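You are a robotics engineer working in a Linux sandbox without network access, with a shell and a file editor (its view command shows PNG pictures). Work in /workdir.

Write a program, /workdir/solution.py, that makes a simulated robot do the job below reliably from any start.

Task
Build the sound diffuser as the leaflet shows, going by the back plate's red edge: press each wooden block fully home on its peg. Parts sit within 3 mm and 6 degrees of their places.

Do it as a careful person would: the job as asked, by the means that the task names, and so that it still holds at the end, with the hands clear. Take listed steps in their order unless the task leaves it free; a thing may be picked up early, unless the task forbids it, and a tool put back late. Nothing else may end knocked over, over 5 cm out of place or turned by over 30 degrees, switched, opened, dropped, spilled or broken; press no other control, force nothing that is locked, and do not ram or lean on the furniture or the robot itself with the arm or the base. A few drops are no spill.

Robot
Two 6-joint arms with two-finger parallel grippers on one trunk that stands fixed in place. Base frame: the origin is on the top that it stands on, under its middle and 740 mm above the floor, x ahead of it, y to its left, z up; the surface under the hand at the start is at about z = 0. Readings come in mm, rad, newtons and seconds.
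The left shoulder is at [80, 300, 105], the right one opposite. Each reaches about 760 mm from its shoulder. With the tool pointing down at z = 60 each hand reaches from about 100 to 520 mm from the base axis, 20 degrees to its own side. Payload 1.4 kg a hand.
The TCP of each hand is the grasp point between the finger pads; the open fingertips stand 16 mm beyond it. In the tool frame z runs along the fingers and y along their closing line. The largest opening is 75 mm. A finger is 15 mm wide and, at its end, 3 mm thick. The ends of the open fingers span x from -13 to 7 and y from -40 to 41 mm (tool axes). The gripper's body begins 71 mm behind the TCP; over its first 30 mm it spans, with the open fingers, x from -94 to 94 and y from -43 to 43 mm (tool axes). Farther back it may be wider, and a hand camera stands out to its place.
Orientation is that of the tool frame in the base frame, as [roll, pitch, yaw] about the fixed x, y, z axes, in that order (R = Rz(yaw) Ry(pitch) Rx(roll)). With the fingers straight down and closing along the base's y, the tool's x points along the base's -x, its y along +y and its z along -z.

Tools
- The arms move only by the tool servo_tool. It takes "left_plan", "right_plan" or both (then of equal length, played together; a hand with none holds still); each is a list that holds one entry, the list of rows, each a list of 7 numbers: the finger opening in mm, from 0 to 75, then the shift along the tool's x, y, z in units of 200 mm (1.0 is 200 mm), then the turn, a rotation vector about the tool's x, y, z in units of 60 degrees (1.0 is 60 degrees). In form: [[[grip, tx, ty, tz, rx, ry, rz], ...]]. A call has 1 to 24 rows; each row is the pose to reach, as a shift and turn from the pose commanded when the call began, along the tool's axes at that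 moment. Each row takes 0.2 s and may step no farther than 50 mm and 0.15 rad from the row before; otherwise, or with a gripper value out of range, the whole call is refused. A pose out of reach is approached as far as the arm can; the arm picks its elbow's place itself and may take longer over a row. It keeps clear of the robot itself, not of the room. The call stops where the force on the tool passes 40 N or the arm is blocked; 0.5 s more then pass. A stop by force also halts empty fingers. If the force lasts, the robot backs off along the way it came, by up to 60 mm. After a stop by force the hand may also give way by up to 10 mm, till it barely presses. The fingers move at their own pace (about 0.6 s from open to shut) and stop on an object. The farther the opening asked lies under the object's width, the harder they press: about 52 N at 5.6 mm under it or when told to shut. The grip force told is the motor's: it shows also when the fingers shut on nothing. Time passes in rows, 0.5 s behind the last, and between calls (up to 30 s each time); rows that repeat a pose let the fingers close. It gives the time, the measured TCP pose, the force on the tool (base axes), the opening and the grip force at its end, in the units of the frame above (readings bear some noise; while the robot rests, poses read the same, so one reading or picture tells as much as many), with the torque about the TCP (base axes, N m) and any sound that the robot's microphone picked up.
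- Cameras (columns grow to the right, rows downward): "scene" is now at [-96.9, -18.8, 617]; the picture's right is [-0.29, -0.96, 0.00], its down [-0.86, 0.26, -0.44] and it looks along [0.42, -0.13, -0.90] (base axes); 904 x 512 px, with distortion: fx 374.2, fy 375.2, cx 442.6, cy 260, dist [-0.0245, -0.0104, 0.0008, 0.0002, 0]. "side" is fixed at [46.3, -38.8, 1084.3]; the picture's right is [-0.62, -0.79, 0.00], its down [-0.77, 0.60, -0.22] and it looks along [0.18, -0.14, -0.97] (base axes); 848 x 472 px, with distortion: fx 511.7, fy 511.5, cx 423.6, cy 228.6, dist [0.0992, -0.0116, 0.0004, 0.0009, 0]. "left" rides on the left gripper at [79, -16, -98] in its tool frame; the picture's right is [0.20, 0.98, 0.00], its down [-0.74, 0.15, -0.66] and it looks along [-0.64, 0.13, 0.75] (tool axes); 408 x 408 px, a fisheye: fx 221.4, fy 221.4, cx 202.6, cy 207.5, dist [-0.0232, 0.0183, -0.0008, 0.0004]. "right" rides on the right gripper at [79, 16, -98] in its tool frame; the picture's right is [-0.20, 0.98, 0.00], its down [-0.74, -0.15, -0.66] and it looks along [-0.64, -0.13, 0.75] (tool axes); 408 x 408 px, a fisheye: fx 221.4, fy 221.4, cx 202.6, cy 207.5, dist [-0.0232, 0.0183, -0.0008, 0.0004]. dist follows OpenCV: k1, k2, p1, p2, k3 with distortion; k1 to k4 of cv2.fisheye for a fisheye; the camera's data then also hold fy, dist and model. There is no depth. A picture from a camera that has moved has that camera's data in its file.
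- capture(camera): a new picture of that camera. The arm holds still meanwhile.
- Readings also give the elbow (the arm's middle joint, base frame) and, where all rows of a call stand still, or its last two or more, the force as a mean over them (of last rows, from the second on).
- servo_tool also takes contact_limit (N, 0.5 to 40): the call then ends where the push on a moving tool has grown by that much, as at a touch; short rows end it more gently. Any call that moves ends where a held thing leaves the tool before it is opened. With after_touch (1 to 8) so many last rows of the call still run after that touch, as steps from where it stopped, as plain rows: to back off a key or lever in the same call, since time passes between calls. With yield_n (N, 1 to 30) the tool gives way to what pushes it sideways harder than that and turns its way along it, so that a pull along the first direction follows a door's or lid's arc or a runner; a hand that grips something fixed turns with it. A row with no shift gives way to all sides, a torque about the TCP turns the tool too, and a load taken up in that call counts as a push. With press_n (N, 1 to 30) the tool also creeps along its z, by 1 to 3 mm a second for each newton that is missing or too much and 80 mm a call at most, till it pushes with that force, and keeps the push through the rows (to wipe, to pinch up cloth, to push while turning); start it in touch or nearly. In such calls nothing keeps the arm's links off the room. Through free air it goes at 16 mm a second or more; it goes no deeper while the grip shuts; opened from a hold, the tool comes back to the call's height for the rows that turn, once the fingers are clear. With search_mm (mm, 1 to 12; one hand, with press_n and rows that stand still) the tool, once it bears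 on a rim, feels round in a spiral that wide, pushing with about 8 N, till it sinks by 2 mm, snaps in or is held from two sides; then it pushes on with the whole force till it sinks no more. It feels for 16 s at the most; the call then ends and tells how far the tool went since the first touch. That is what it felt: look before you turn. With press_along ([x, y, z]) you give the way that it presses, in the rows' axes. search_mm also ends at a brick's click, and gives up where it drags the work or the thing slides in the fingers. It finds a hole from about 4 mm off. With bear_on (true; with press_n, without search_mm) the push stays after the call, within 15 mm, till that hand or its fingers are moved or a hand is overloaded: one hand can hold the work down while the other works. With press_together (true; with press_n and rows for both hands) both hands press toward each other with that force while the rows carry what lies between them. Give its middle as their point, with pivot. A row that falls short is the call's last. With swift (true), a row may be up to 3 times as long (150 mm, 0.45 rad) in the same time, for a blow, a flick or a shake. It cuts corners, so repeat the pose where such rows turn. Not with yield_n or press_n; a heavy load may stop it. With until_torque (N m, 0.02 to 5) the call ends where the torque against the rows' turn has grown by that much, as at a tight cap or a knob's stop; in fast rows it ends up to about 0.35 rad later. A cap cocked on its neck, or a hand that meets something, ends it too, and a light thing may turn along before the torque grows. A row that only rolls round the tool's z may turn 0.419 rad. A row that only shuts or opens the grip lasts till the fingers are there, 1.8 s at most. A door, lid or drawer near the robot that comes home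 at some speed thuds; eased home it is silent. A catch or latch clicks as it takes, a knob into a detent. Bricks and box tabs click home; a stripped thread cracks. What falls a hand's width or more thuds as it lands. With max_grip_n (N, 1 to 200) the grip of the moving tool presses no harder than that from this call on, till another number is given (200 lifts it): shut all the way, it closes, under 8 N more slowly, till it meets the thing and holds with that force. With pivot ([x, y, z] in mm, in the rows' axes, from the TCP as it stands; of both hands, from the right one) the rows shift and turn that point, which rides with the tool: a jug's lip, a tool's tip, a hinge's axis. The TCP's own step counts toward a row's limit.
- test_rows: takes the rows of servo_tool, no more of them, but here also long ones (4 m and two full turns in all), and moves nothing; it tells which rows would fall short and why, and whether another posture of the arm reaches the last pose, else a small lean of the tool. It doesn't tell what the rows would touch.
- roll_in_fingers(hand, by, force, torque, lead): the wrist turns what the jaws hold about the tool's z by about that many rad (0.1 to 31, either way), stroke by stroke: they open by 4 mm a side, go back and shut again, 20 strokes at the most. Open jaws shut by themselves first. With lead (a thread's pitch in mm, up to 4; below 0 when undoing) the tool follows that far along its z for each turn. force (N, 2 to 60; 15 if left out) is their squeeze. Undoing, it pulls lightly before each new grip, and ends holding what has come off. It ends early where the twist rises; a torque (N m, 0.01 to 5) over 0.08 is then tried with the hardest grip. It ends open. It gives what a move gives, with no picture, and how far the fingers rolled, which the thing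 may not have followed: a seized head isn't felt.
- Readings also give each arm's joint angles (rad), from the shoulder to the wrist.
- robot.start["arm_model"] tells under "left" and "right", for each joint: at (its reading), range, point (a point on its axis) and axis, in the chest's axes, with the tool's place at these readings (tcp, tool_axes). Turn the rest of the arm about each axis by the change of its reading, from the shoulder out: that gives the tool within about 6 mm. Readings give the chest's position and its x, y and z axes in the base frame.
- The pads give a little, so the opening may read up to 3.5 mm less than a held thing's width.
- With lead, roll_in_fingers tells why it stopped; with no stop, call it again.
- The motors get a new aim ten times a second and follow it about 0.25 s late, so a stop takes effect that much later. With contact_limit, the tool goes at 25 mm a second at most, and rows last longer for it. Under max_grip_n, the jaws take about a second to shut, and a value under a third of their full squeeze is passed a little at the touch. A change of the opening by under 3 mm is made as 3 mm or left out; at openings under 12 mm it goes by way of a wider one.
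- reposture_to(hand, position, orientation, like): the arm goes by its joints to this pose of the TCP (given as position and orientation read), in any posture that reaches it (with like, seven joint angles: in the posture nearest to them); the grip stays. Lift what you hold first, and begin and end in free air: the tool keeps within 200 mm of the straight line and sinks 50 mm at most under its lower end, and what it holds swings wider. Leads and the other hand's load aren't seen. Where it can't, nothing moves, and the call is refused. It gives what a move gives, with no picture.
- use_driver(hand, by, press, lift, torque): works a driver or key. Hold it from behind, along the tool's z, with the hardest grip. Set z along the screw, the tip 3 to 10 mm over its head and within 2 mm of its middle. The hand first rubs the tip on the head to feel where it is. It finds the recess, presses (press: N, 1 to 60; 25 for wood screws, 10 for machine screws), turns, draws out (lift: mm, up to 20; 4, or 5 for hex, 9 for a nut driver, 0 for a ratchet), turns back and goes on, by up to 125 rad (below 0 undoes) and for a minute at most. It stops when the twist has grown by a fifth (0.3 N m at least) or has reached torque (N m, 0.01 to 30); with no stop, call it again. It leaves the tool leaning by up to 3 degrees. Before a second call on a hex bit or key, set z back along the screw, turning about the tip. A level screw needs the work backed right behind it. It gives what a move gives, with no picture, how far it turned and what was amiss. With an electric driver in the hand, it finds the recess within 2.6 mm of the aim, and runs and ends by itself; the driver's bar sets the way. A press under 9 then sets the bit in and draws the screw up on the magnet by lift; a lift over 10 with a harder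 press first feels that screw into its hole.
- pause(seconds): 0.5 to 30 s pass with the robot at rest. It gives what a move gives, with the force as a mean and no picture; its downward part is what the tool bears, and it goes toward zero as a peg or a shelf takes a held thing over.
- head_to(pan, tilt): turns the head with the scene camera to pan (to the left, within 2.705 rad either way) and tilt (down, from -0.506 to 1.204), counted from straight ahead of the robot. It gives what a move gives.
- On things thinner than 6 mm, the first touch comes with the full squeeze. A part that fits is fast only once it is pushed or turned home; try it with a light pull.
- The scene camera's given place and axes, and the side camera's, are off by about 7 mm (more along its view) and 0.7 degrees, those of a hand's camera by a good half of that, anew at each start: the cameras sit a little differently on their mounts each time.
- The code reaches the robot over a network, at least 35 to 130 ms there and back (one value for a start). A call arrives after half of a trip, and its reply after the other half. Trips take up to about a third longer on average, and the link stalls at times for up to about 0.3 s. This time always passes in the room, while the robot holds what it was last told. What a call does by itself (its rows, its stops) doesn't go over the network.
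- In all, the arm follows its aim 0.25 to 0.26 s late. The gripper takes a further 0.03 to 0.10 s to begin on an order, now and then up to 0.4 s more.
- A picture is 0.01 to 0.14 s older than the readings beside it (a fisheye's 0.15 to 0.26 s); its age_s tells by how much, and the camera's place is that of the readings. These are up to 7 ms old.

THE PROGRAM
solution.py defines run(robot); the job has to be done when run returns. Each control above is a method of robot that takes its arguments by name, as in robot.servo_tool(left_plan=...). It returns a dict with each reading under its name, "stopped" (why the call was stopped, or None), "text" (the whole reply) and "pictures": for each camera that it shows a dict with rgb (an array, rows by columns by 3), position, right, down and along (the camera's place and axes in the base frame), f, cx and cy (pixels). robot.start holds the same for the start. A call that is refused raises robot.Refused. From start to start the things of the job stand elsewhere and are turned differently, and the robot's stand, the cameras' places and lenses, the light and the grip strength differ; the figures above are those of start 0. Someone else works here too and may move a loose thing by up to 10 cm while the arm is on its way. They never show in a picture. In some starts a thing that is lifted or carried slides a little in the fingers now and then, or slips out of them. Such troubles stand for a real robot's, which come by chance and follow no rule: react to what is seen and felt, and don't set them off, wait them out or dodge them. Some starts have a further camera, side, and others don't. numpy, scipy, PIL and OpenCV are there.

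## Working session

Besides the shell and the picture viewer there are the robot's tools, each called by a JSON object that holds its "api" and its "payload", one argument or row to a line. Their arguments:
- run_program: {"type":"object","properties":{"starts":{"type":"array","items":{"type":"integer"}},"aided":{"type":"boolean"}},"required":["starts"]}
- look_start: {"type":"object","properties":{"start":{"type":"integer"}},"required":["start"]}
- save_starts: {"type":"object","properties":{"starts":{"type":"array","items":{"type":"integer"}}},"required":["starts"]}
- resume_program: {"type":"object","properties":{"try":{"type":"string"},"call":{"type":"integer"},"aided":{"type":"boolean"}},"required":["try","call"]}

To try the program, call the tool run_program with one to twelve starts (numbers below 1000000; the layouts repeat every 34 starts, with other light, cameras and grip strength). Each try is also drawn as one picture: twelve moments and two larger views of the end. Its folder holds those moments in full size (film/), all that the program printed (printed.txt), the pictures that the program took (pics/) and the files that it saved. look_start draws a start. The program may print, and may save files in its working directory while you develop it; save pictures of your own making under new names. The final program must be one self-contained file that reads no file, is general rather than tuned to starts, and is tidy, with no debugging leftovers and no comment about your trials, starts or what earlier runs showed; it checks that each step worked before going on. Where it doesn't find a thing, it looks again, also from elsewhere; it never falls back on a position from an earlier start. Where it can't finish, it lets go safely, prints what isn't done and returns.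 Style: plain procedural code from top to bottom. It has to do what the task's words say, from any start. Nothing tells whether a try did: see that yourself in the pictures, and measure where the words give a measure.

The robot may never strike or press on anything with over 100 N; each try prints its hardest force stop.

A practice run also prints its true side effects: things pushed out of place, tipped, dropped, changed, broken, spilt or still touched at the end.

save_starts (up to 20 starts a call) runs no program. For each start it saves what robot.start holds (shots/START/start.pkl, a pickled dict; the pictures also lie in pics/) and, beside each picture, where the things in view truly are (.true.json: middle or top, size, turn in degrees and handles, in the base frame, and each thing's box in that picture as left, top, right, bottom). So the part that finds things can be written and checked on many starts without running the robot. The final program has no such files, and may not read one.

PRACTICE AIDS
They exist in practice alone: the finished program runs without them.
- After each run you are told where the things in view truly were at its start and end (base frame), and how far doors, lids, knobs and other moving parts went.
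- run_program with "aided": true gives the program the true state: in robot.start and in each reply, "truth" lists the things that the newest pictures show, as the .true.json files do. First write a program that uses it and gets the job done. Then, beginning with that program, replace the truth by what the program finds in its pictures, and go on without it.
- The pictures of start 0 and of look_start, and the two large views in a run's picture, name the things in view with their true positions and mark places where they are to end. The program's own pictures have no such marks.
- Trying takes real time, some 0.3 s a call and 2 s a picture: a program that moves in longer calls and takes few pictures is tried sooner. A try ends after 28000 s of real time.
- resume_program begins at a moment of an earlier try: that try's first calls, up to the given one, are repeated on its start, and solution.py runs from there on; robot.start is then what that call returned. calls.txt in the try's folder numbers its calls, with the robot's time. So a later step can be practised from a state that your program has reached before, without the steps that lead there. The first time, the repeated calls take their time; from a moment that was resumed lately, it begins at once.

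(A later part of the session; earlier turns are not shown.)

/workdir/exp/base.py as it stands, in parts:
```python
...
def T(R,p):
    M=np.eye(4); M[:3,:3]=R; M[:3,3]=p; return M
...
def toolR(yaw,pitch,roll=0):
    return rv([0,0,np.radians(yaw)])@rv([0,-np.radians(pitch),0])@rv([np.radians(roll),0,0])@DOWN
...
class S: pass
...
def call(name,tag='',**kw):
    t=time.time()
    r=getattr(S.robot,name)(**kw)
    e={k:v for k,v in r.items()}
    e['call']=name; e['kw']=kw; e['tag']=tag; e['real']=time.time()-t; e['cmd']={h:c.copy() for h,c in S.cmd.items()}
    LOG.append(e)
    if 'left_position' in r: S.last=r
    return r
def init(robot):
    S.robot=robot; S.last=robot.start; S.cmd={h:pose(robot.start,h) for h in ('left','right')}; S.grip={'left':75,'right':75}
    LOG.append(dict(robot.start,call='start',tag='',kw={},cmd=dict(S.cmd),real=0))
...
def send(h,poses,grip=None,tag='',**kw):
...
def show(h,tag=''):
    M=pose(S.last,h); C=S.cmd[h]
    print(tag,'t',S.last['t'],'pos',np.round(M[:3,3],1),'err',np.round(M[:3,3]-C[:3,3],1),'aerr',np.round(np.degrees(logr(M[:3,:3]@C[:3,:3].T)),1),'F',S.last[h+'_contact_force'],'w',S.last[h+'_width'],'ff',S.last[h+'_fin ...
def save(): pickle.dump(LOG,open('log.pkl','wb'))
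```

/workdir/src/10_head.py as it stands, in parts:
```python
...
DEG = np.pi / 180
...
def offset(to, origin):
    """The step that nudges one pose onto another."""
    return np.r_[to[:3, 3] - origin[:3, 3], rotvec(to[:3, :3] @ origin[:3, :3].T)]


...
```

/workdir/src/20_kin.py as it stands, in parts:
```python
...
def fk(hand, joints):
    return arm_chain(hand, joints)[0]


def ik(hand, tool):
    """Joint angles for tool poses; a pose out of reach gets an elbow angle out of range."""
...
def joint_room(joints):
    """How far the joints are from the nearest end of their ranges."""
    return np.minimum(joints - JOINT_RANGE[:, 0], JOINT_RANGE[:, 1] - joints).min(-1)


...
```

View /workdir/v/a.png

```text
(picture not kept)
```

```bash
cd /workdir; ls src exp tools; sed -i 's/> 1.02 \* picture\["f"\]/> 1.07 * picture["f"]/' src/30_see.py; cat > exp/e2.py <<'E'
def jmove(h,q,hold=1,tag='',**kw):
    q0=ik(h,S.cmd[h]); A=fk(h,q0); B=fk(h,q)
    n=1
    while True:
        P=fk(h,q0+np.linspace(0,1,n+1)[:,None]*(q-q0))
        d=max(max(np.linalg.norm(o[:3])/35,np.linalg.norm(o[3:])/0.12) for o in [offset(b,a) for a,b in zip(P[:-1],P[1:])])
        if d<=1: break
        n+=1
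    return send(h,list(P[1:])+[P[-1]]*hold,tag=tag,**kw)
def go(h,p,yaw,pitch,**kw):
    q=ik(h,T(toolR(yaw,pitch),p)); assert joint_room(q)>0.03,(p,yaw,pitch,q)
    return jmove(h,q,**kw)
def run(robot):
    init(robot)
    try:
        call('head_to',pan=-0.1,tilt=1.05)
        go('right',[200,-480,200],0,25); go('right',[260,-200,200],30,30); go('right',[170,-110,80],100,0)
        go('left',[250,290,120],0,0); go('left',[150,290,80],60,0)
        for g in (75,58,42,25,0,75):
            for h in ('right','left'):
                send(h,[S.cmd[h]]*4,grip=g); call('capture',camera=h,tag='finger'); show(h,'g')
        go('left',[260,290,200],0,40)
        h='right'
        go(h,[260,-200,200],30,30)
        go('left',[250,120,210],-90,60); 
        for yaw,pit,p in ((0,20,[330,-80,180]),(45,20,[330,-80,180]),(90,25,[300,-60,180]),(135,20,[250,-60,170]),(90,70,[250,-60,220])):
            go(h,p,yaw,pit); show(h)
            for c in ('left','scene','side','right'): call('capture',camera=c,tag='shape')
        go('left',[300,290,200],0,40)
        go(h,[300,-160,200],0,30); go(h,[300,-160,90],0,20)
        q0=ik(h,S.cmd[h])
        for j in range(6):
            for a in (4,3,2,1,0,-1,-2,-4,-3,-2,-1,0,1,2,0):
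                q=q0.copy(); q[j]+=a*DEG*(0.5 if j==0 else 1)
                jmove(h,q); call('capture',camera=h,tag='hys%d'%j)
    finally: save()
E
cat src/10_head.py src/20_kin.py src/30_see.py exp/base.py exp/e2.py > solution.py; python3 - <<'E'
exec(open('/workdir/solution.py').read())
for h,p,y,pi in [('right',[200,-480,200],0,25),('right',[260,-200,200],30,30),('right',[170,-110,80],100,0),('left',[250,290,120],0,0),('left',[150,290,80],60,0),('left',[260,290,200],0,40),('left',[250,120,210],-90,60),('right',[330,-80,180],0,20),('right',[330,-80,180],45,20),('right',[300,-60,180],90,25),('right',[250,-60,170],135,20),('right',[250,-60,220],90,70),('right',[300,-160,200],0,30)]:
    q=ik(h,T(toolR(y,pi),p)); print(h,p,y,pi,q.round(2),joint_room(q).round(2))
E
```

```text
exp:
base.py
e1.py
kin.py
vcore.py

src:
10_head.py
20_kin.py
30_see.py

tools:
cal1.py
cal2.py
col.py
dev.py
geo.py
mont.py
right [200, -480, 200] 0 25 [-1.02 -0.25  1.74  1.42  0.37 -0.98] 0.12
right [260, -200, 200] 30 30 [ 0.45 -0.45  1.91  1.16  0.04 -0.06] 0.37
right [170, -110, 80] 100 0 [ 1.16 -0.05  2.05  1.14  0.   -0.59] 0.4
left [250, 290, 120] 0 0 [-0.04 -0.14  1.98  1.31  0.   -0.04] 0.23
left [150, 290, 80] 60 0 [ 0.25 -0.64  2.44  1.34  0.   -0.8 ] 0.19
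left [260, 290, 200] 0 40 [-0.08 -0.7   2.08  1.06  0.05 -0.06] 0.47
left [250, 120, 210] -90 60 [-0.3  -0.4   2.01  1.06 -0.98  1.02] 0.48
right [330, -80, 180] 0 20 [ 0.71  0.2   1.38  1.3  -0.23  0.68] 0.24
right [330, -80, 180] 45 20 [ 0.68  0.16  1.43  1.2   0.04 -0.1 ] 0.33
right [300, -60, 180] 90 25 [ 0.72  0.12  1.48  1.24  0.32 -0.8 ] 0.29
right [250, -60, 170] 135 20 [ 0.85  0.13  1.48  1.5   0.35 -1.5 ] 0.03
right [250, -60, 220] 90 70 [ 0.48 -0.45  2.18  0.51  0.99 -0.58] 0.55
right [300, -160, 200] 0 30 [ 0.62 -0.21  1.74  1.17 -0.3   0.56] 0.36
```

```bash
cd /workdir; sed -i 's/(135,20,\[250,-60,170\])/(125,20,[250,-60,160])/' exp/e2.py; cat src/10_head.py src/20_kin.py src/30_see.py exp/base.py exp/e2.py > solution.py
```

```text
(no output)
```

{"api": "run_program", "payload": {
  "starts": [0],
  "aided": true
}}

```text
start 0: the program ran to its end; ended at 153 s after 241 calls; force stops 0; side effects: none; picture: runs/005_start0/film.png
truly, at the start (base frame, mm): orange diffuser block middle [363.0, -438.0, 37.0], turned -61.0 degrees; brown diffuser block middle [269.0, 8.0, 62.0], turned -87.0 degrees; beige diffuser block middle [269.0, -329.0, 25.0], turned -88.0 degrees; teal diffuser block middle [192.0, -1.0, 33.0], turned -88.0 degrees; teal diffuser block middle [258.0, 75.0, 33.0], turned -94.0 degrees; beige diffuser block middle [171.0, -331.0, 25.0], turned -20.0 degrees; brown diffuser block middle [270.0, -407.0, 62.0], turned -94.0 degrees; orange diffuser block middle [175.0, 73.0, 37.0], turned -107.0 degrees; brown diffuser block middle [290.0, -474.0, 33.0], turned 62.0 degrees; orange diffuser block middle [193.0, -487.0, 37.0], turned -89.0 degrees; beige diffuser block middle [428.0, 27.0, 25.0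], turned 36.0 degrees; beige diffuser block middle [398.0, -329.0, 25.0], turned 166.0 degrees; teal diffuser block middle [385.0, 120.0, 33.0], turned -123.0 degrees; brown diffuser block middle [195.0, 169.0, 62.0], turned -88.0 degrees; teal diffuser block middle [193.0, -409.0, 50.0], turned -91.0 degrees; orange t-shirt middle [306.0, -685.0, 36.0], its own corners (two of the hem, then the upper outer ends) [[310.0, -764.0, 5.0], [302.0, -692.0, 5.0], [404.0, -636.0, 5.0], [229.0, -740.0, 5.0]], the middle of its top edge [329.0, -601.0, 9.0], 20% lying open
truly, at the end (base frame, mm): orange diffuser block middle [363.0, -438.0, 37.0], turned -61.0 degrees; brown diffuser block middle [269.0, 8.0, 62.0], turned -87.0 degrees; beige diffuser block middle [269.0, -329.0, 25.0], turned -88.0 degrees; teal diffuser block middle [192.0, -1.0, 33.0], turned -88.0 degrees; teal diffuser block middle [258.0, 75.0, 33.0], turned -94.0 degrees; beige diffuser block middle [171.0, -331.0, 25.0], turned -20.0 degrees; brown diffuser block middle [270.0, -407.0, 62.0], turned -94.0 degrees; orange diffuser block middle [175.0, 73.0, 37.0], turned -107.0 degrees; brown diffuser block middle [290.0, -474.0, 33.0], turned 62.0 degrees; orange diffuser block middle [193.0, -487.0, 37.0], turned -89.0 degrees; beige diffuser block middle [428.0, 27.0, 25.0], turned 36.0 degrees; beige diffuser block middle [398.0, -329.0, 25.0], turned 166.0 degrees; teal diffuser block middle [385.0, 120.0, 33.0], turned -123.0 degrees; brown diffuser block middle [195.0, 169.0, 62.0], turned -88.0 degrees; teal diffuser block middle [193.0, -409.0, 50.0], turned -91.0 degrees; diffuser back plate middle [306.0, -160.0, 27.0], turned -90.0 degrees
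g t 13.7 pos [ 168.9 -108.8   84. ] err [-1.1  1.2  4. ] aerr [ 0.9  0.5 -0.7] F [0.9, -0.1, 2.5] w 75.0 ff 0.1 real 0.8
g t 15.1 pos [170.  292.9  95. ] err [20.   2.9 15. ] aerr [ -0.   -0.9 -12.7] F [4.1, -1.8, 2.6] w 75.0 ff 0.2 real 0.8
g t 16.7 pos [ 168.8 -108.9   83.6] err [-1.2  1.1  3.6] aerr [ 0.6  0.5 -0.7] F [0.2, -0.7, 1.2] w 58.0 ff 0.0 real 0.7
g t 18.3 pos [169.8 293.3  94.7] err [19.8  3.3 14.7] aerr [ -0.   -0.9 -12.6] F [2.7, -1.2, 2.2] w 58.0 ff 0.2 real 1.1
g t 19.9 pos [ 168.8 -108.7   83.3] err [-1.2  1.3  3.3] aerr [ 0.7  0.6 -0.7] F [1.6, 0.3, 1.8] w 42.0 ff 0.1 real 0.7
g t 21.5 pos [169.4 293.5  94.6] err [19.4  3.5 14.6] aerr [ -0.   -0.7 -12.4] F [2.3, -1.3, 1.8] w 42.0 ff 0.1 real 0.7
g t 23.1 pos [ 168.7 -108.5   83. ] err [-1.3  1.5  3. ] aerr [ 0.7  0.5 -0.7] F [0.3, 1.2, 2.4] w 25.0 ff 0.0 real 0.6
g t 24.7 pos [169.3 293.4  94.8] err [19.3  3.4 14.8] aerr [  0.   -1.  -12.4] F [3.0, 0.3, 2.2] w 25.0 ff 0.1 real 1.1
g t 26.3 pos [ 168.8 -108.3   82.8] err [-1.2  1.7  2.8] aerr [ 0.7  0.5 -0.6] F [0.1, 0.8, 2.2] w 0.0 ff 40.1 real 0.7
g t 27.9 pos [169.  293.4  94.6] err [19.   3.4 14.6] aerr [  0.1  -1.  -12.4] F [1.1, 0.2, 1.2] w 0.0 ff 39.9 real 0.7
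g t 29.7 pos [ 168.7 -108.5   82.6] err [-1.3  1.5  2.6] aerr [ 0.7  0.5 -0.6] F [1.5, 0.6, 1.4] w 75.0 ff 0.0 real 0.7
g t 31.5 pos [168.9 293.3  94.5] err [18.9  3.3 14.5] aerr [ -0.   -0.9 -12.2] F [1.4, -1.2, 1.5] w 74.8 ff 0.0 real 0.7
 t 43.1 pos [329.1 -80.7 177.6] err [-0.9 -0.7 -2.4] aerr [0.7 0.1 1.4] F [-2.9, -3.8, -3.8] w 75.0 ff 0.0 real 1.4
 t 45.5 pos [330.4 -79.6 176. ] err [ 0.4  0.4 -4. ] aerr [-1.2  0.7 -1. ] F [2.2, 3.4, 3.7] w 75.0 ff 0.0 real 1.9
 t 47.9 pos [307.8 -58.8 176.1] err [ 7.8  1.2 -3.9] aerr [-0.7 -0.3 -1.4] F [4.1, 2.0, 2.2] w 75.0 ff 0.1 real 1.9
 t 50.0 pos [256.4 -58.  156.5] err [ 6.4  2.  -3.5] aerr [-0.6 -0.4 -1.2] F [3.8, 3.2, 2.2] w 75.0 ff 0.1 real 1.8
 t 53.4 pos [252.  -59.8 218. ] err [ 2.   0.2 -2. ] aerr [-1.1 -0.2 -0.5] F [2.3, 1.4, 1.8] w 75.0 ff 0.0 real 2.4
```

```bash
cd /workdir && ls -la . src exp tools runs && cat src/10_head.py src/20_kin.py
```

```text
.:
total 68
drwxr-xr-x 10 agent agent  4096 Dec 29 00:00 .
drwxr-xr-x 22 root  root   4096 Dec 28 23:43 ..
drwxr-xr-x  2 agent agent  4096 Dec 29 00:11 exp
drwxr-xr-x  2 agent agent  4096 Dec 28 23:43 pics
drwxr-xr-x  5 agent agent  4096 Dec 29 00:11 runs
drwxr-xr-x 35 agent agent  4096 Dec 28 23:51 shots
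-rw-r--r--  1 agent agent 28246 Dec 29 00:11 solution.py
drwxr-xr-x  2 agent agent  4096 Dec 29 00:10 src
drwxr-xr-x  3 agent agent  4096 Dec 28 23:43 start0
drwxr-xr-x  2 agent agent  4096 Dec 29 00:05 tools
drwxr-xr-x  2 agent agent  4096 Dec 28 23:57 v

exp:
total 32
drwxr-xr-x  2 agent agent 4096 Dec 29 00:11 .
drwxr-xr-x 10 agent agent 4096 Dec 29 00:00 ..
-rw-r--r--  1 agent agent 2317 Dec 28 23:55 base.py
-rw-r--r--  1 agent agent 1228 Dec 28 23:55 e1.py
-rw-r--r--  1 agent agent 1697 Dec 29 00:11 e2.py
-rw-r--r--  1 agent agent 1790 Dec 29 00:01 kin.py
-rw-r--r--  1 agent agent 5659 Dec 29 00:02 vcore.py

runs:
total 20
drwxr-xr-x  5 agent agent 4096 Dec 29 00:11 .
drwxr-xr-x 10 agent agent 4096 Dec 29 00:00 ..
drwxr-xr-x  3 agent agent 4096 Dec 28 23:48 002_start1
drwxr-xr-x  4 agent agent 4096 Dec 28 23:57 004_start0
drwxr-xr-x  4 agent agent 4096 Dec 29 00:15 005_start0

src:
total 36
drwxr-xr-x  2 agent agent  4096 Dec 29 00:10 .
drwxr-xr-x 10 agent agent  4096 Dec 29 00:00 ..
-rw-r--r--  1 agent agent  4643 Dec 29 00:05 10_head.py
-rw-r--r--  1 agent agent  3637 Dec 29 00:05 20_kin.py
-rw-r--r--  1 agent agent 15952 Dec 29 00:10 30_see.py

tools:
total 32
drwxr-xr-x  2 agent agent 4096 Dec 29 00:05 .
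drwxr-xr-x 10 agent agent 4096 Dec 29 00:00 ..
-rw-r--r--  1 agent agent 2094 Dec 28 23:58 cal1.py
-rw-r--r--  1 agent agent 3385 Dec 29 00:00 cal2.py
-rw-r--r--  1 agent agent 3166 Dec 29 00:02 col.py
-rw-r--r--  1 agent agent 1738 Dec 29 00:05 dev.py
-rw-r--r--  1 agent agent 1197 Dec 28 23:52 geo.py
-rw-r--r--  1 agent agent  595 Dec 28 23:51 mont.py
"""Build the sound diffuser: press fifteen wooden blocks onto the pegs of the back plate.

Units are mm and rad. Poses are 4x4 matrices in the base frame. A block's own z runs from its
socket to its top. All things are modelled as boxes, whose edges are fitted to the pictures.
"""
import functools

import cv2
import numpy as np
from scipy.spatial.transform import Rotation

# ---------------------------------------------------------------- the kit

# The leaflet's steps in their order, and its view from above (red edge at the bottom).
STEPS = ("beige", "orange", "teal", "brown")
DESIGN = (("beige", "teal", "brown", "teal"),
          ("brown", None, "orange", "beige"),
          ("teal", "beige", "brown", "orange"),
          ("orange", "brown", "beige", "teal"))
LENGTH = {"beige": 25.0, "orange": 50.0, "teal": 75.0, "brown": 100.0}
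SIDE = 41.6
PITCH = 45.0
CELLS = [(r, c) for r in range(4) for c in range(4) if DESIGN[r][c]]
PEG_XY = {(r, c): np.array([1.5 - r, 1.5 - c]) * PITCH for r, c in CELLS}
PEG_HALF, PLATE_HALF, STRIP = 7.7, 98.7, 8.0
BOARD_HALF = (135.0, 370.0)
BOARD_TOP, PLATE_TOP, PEG_TOP = 12.0, 30.7, 40.9

# Colours as seen beside the grey board: mean and spread of redness, yellowness and lightness.
MATERIALS = {
    "beige": ((0.057, 0.41, 0.10), (0.030, 0.065, 0.50)),
    "orange": ((0.410, 0.67, -0.45), (0.065, 0.140, 0.50)),
    "teal": ((-0.680, -0.03, -0.45), (0.150, 0.080, 0.55)),
    "brown": ((0.318, 0.28, -0.70), (0.048, 0.090, 0.50)),
    "red": ((0.950, 0.04, -0.45), (0.140, 0.080, 0.45)),
    "board": ((0.000, 0.00, 0.00), (0.030, 0.060, 0.45)),
    "plate": ((0.050, -0.01, -0.85), (0.040, 0.070, 0.40)),
    "table": ((0.193, 0.43, -0.25), (0.026, 0.060, 0.45)),
}
MATERIAL_INDEX = {name: i for i, name in enumerate(MATERIALS)}

EX, EY, EZ = np.eye(3)
DEG = np.pi / 180


# ---------------------------------------------------------------- geometry

def rot(vector):
    return cv2.Rodrigues(np.asarray(vector, float))[0]


def rotvec(matrix):
    return Rotation.from_matrix(matrix).as_rotvec()


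def frame(rotation, position):
    pose = np.eye(4)
    pose[:3, :3] = rotation
    pose[:3, 3] = position
    return pose


def shift(vector):
    return frame(np.eye(3), vector)


def inv(pose):
    return frame(pose[:3, :3].T, -pose[:3, :3].T @ pose[:3, 3])


def apply(pose, points):
    return points @ pose[:3, :3].T + pose[:3, 3]


def nudge(pose, step):
    """Shift a pose and turn it about its own origin, both along the base axes."""
    return frame(rot(step[3:]) @ pose[:3, :3], pose[:3, 3] + step[:3])


def offset(to, origin):
    """The step that nudges one pose onto another."""
    return np.r_[to[:3, 3] - origin[:3, 3], rotvec(to[:3, :3] @ origin[:3, :3].T)]


def spread(shifts, degrees, axes=np.eye(3)):
    """Covariance of a pose from its standard deviations along the given axes."""
    both = np.kron(np.eye(2), axes)
    return both @ np.diag(np.r_[np.ones(3) * shifts, np.ones(3) * degrees * DEG] ** 2) @ both.T


def make_box(kind, pose, half, cov=None):
    return {"kind": kind, "pose": pose, "half": np.array(half, float), "cov": cov}


def make_block(kind, pose, cov=None):
    return make_box(kind, pose, (SIDE / 2, SIDE / 2, LENGTH[kind] / 2 - 0.15), cov)


def span_box(kind, origin, low, high):
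    low, high = np.array(low, float), np.array(high, float)
    return make_box(kind, origin @ shift((low + high) / 2), (high - low) / 2)


def corners(box):
    signs = np.array([(x, y, z) for x in (-1, 1) for y in (-1, 1) for z in (-1, 1)])
    return apply(box["pose"], signs * box["half"])


def stack(boxes):
    return np.array([b["pose"] for b in boxes]), np.array([b["half"] for b in boxes])


def ray_entry(eye, points, boxes):
    """Where the ray from the eye to each point enters each box, as a fraction of the way."""
    poses, halves = stack(boxes)
    origin = np.einsum("nij,ni->jn", poses[:, :3, :3], eye - poses[:, :3, 3])
    near, far = 0.0, np.inf
    for axis in range(3):
        way = (points - eye) @ poses[:, :3, axis].T + 1e-9
        middle, reach = -origin[axis] / way, (halves[:, axis] + 0.2) / np.abs(way)
        near, far = np.maximum(near, middle - reach), np.minimum(far, middle + reach)
    return np.where(near < far, near, np.inf)


def box_distance(points, box):
    """Signed distance of points from a box."""
    excess = np.abs((points - box["pose"][:3, 3]) @ box["pose"][:3, :3]) - box["half"]
    x, y, z = excess[..., 0], excess[..., 1], excess[..., 2]
    outside = np.sqrt(np.maximum(x, 0) ** 2 + np.maximum(y, 0) ** 2 + np.maximum(z, 0) ** 2)
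    return outside + np.minimum(np.maximum(np.maximum(x, y), z), 0)


# ---------------------------------------------------------------- the arms

HANDS = ("right", "left")
ARM_BASE = {"left": np.array([60.0, 300.0, 0.0]), "right": np.array([60.0, -300.0, 0.0])}
SHOULDER_OUT, SHOULDER_UP = 20.0, 105.1
UPPER_ARM, FOREARM, FOREARM_BEND, WRIST_LINK = 264.0, 252.25, 0.2402, 74.1
WRIST_IN_TOOL = np.array([-44.2, 0.0, -166.3])
JOINT_RANGE = np.array([[-2.3, 2.3], [-1.536, 2.059], [0.035, 3.054],
                        [-1.536, 1.536], [-1.536, 1.536], [-2.059, 2.059]])


def arm_chain(hand, joints):
    """Tool pose, and shoulder, elbow, wrist pitch joint and wrist centre, for rows of joint angles."""
    q = np.asarray(joints, float)[..., None]
    out = np.cos(q[..., 0, :]) * EX + np.sin(q[..., 0, :]) * EY
    across = np.cos(q[..., 0, :]) * EY - np.sin(q[..., 0, :]) * EX
    bend = q[..., 1, :] + q[..., 2, :]
    upper, fore, link = (np.sin(a) * out + np.cos(a) * EZ
                         for a in (q[..., 1, :], bend - FOREARM_BEND, bend + q[..., 3, :]))
    shoulder = ARM_BASE[hand] + SHOULDER_OUT * out + SHOULDER_UP * EZ
    elbow = shoulder + UPPER_ARM * upper
    pitch = elbow + FOREARM * fore
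    wrist = pitch + WRIST_LINK * link
    cos, sin = np.cos(q[..., 4, :]), np.sin(q[..., 4, :])
    x, y, z = np.cross(across, link), cos * across - sin * link, cos * link + sin * across
    cos, sin = np.cos(q[..., 5, :]), np.sin(q[..., 5, :])
    tool = np.zeros(q.shape[:-2] + (4, 4))
    tool[..., 3, 3] = 1
    tool[..., :3, :3] = np.stack([cos * x + sin * y, cos * y - sin * x, z], -1)
    tool[..., :3, 3] = wrist - tool[..., :3, :3] @ WRIST_IN_TOOL
    return tool, (shoulder, elbow, pitch, wrist)


def fk(hand, joints):
    return arm_chain(hand, joints)[0]


def ik(hand, tool):
    """Joint angles for tool poses; a pose out of reach gets an elbow angle out of range."""
    x, y, z = (tool[..., :3, i] for i in range(3))
    wrist = tool[..., :3, 3] + tool[..., :3, :3] @ WRIST_IN_TOOL - ARM_BASE[hand]
    swing = np.arctan2(wrist[..., 1], wrist[..., 0])
    cos, sin = np.cos(swing), np.sin(swing)
    link = np.arctan2(z[..., 0] * cos + z[..., 1] * sin, z[..., 2]) % (2 * np.pi)
    yaw = np.arcsin(np.clip(z[..., 1] * cos - z[..., 0] * sin, -1, 1))
    level = np.stack([np.cos(link) * cos, np.cos(link) * sin, -np.sin(link)], -1)
    roll = np.arctan2(-(y * level).sum(-1), (x * level).sum(-1))
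    out = np.hypot(wrist[..., 0], wrist[..., 1]) - WRIST_LINK * np.sin(link) - SHOULDER_OUT
    up = wrist[..., 2] - WRIST_LINK * np.cos(link) - SHOULDER_UP
    stretch = (out ** 2 + up ** 2 - UPPER_ARM ** 2 - FOREARM ** 2) / (2 * UPPER_ARM * FOREARM)
    fold = np.arccos(np.clip(stretch, -1, 1))
    lean = np.arctan2(out, up) - np.arctan2(FOREARM * np.sin(fold), UPPER_ARM + FOREARM * np.cos(fold))
    elbow = np.where(np.abs(stretch) < 1, fold + FOREARM_BEND, -9.0)
    return np.stack([swing, lean, elbow, link - lean - elbow, yaw, roll], -1)


def joint_room(joints):
    """How far the joints are from the nearest end of their ranges."""
    return np.minimum(joints - JOINT_RANGE[:, 0], JOINT_RANGE[:, 1] - joints).min(-1)


def jacobian(hand, joints, local=np.eye(4)):
    """Step of a frame that rides on the tool per unit of each joint angle."""
    poses = fk(hand, joints + np.vstack([np.zeros(6), np.eye(6) * 1e-4])) @ local
    turns = rotvec(poses[1:, :3, :3] @ poses[0, :3, :3].T)
    return np.hstack([poses[1:, :3, 3] - poses[0, :3, 3], turns]).T / 1e-4


def tool_axes(heading, lean):
    """Fingers down, leaning by an angle toward the heading, with the camera behind them."""
    return rot(heading * EZ) @ rot(-lean * EY) @ np.diag([-1.0, 1.0, -1.0])
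```

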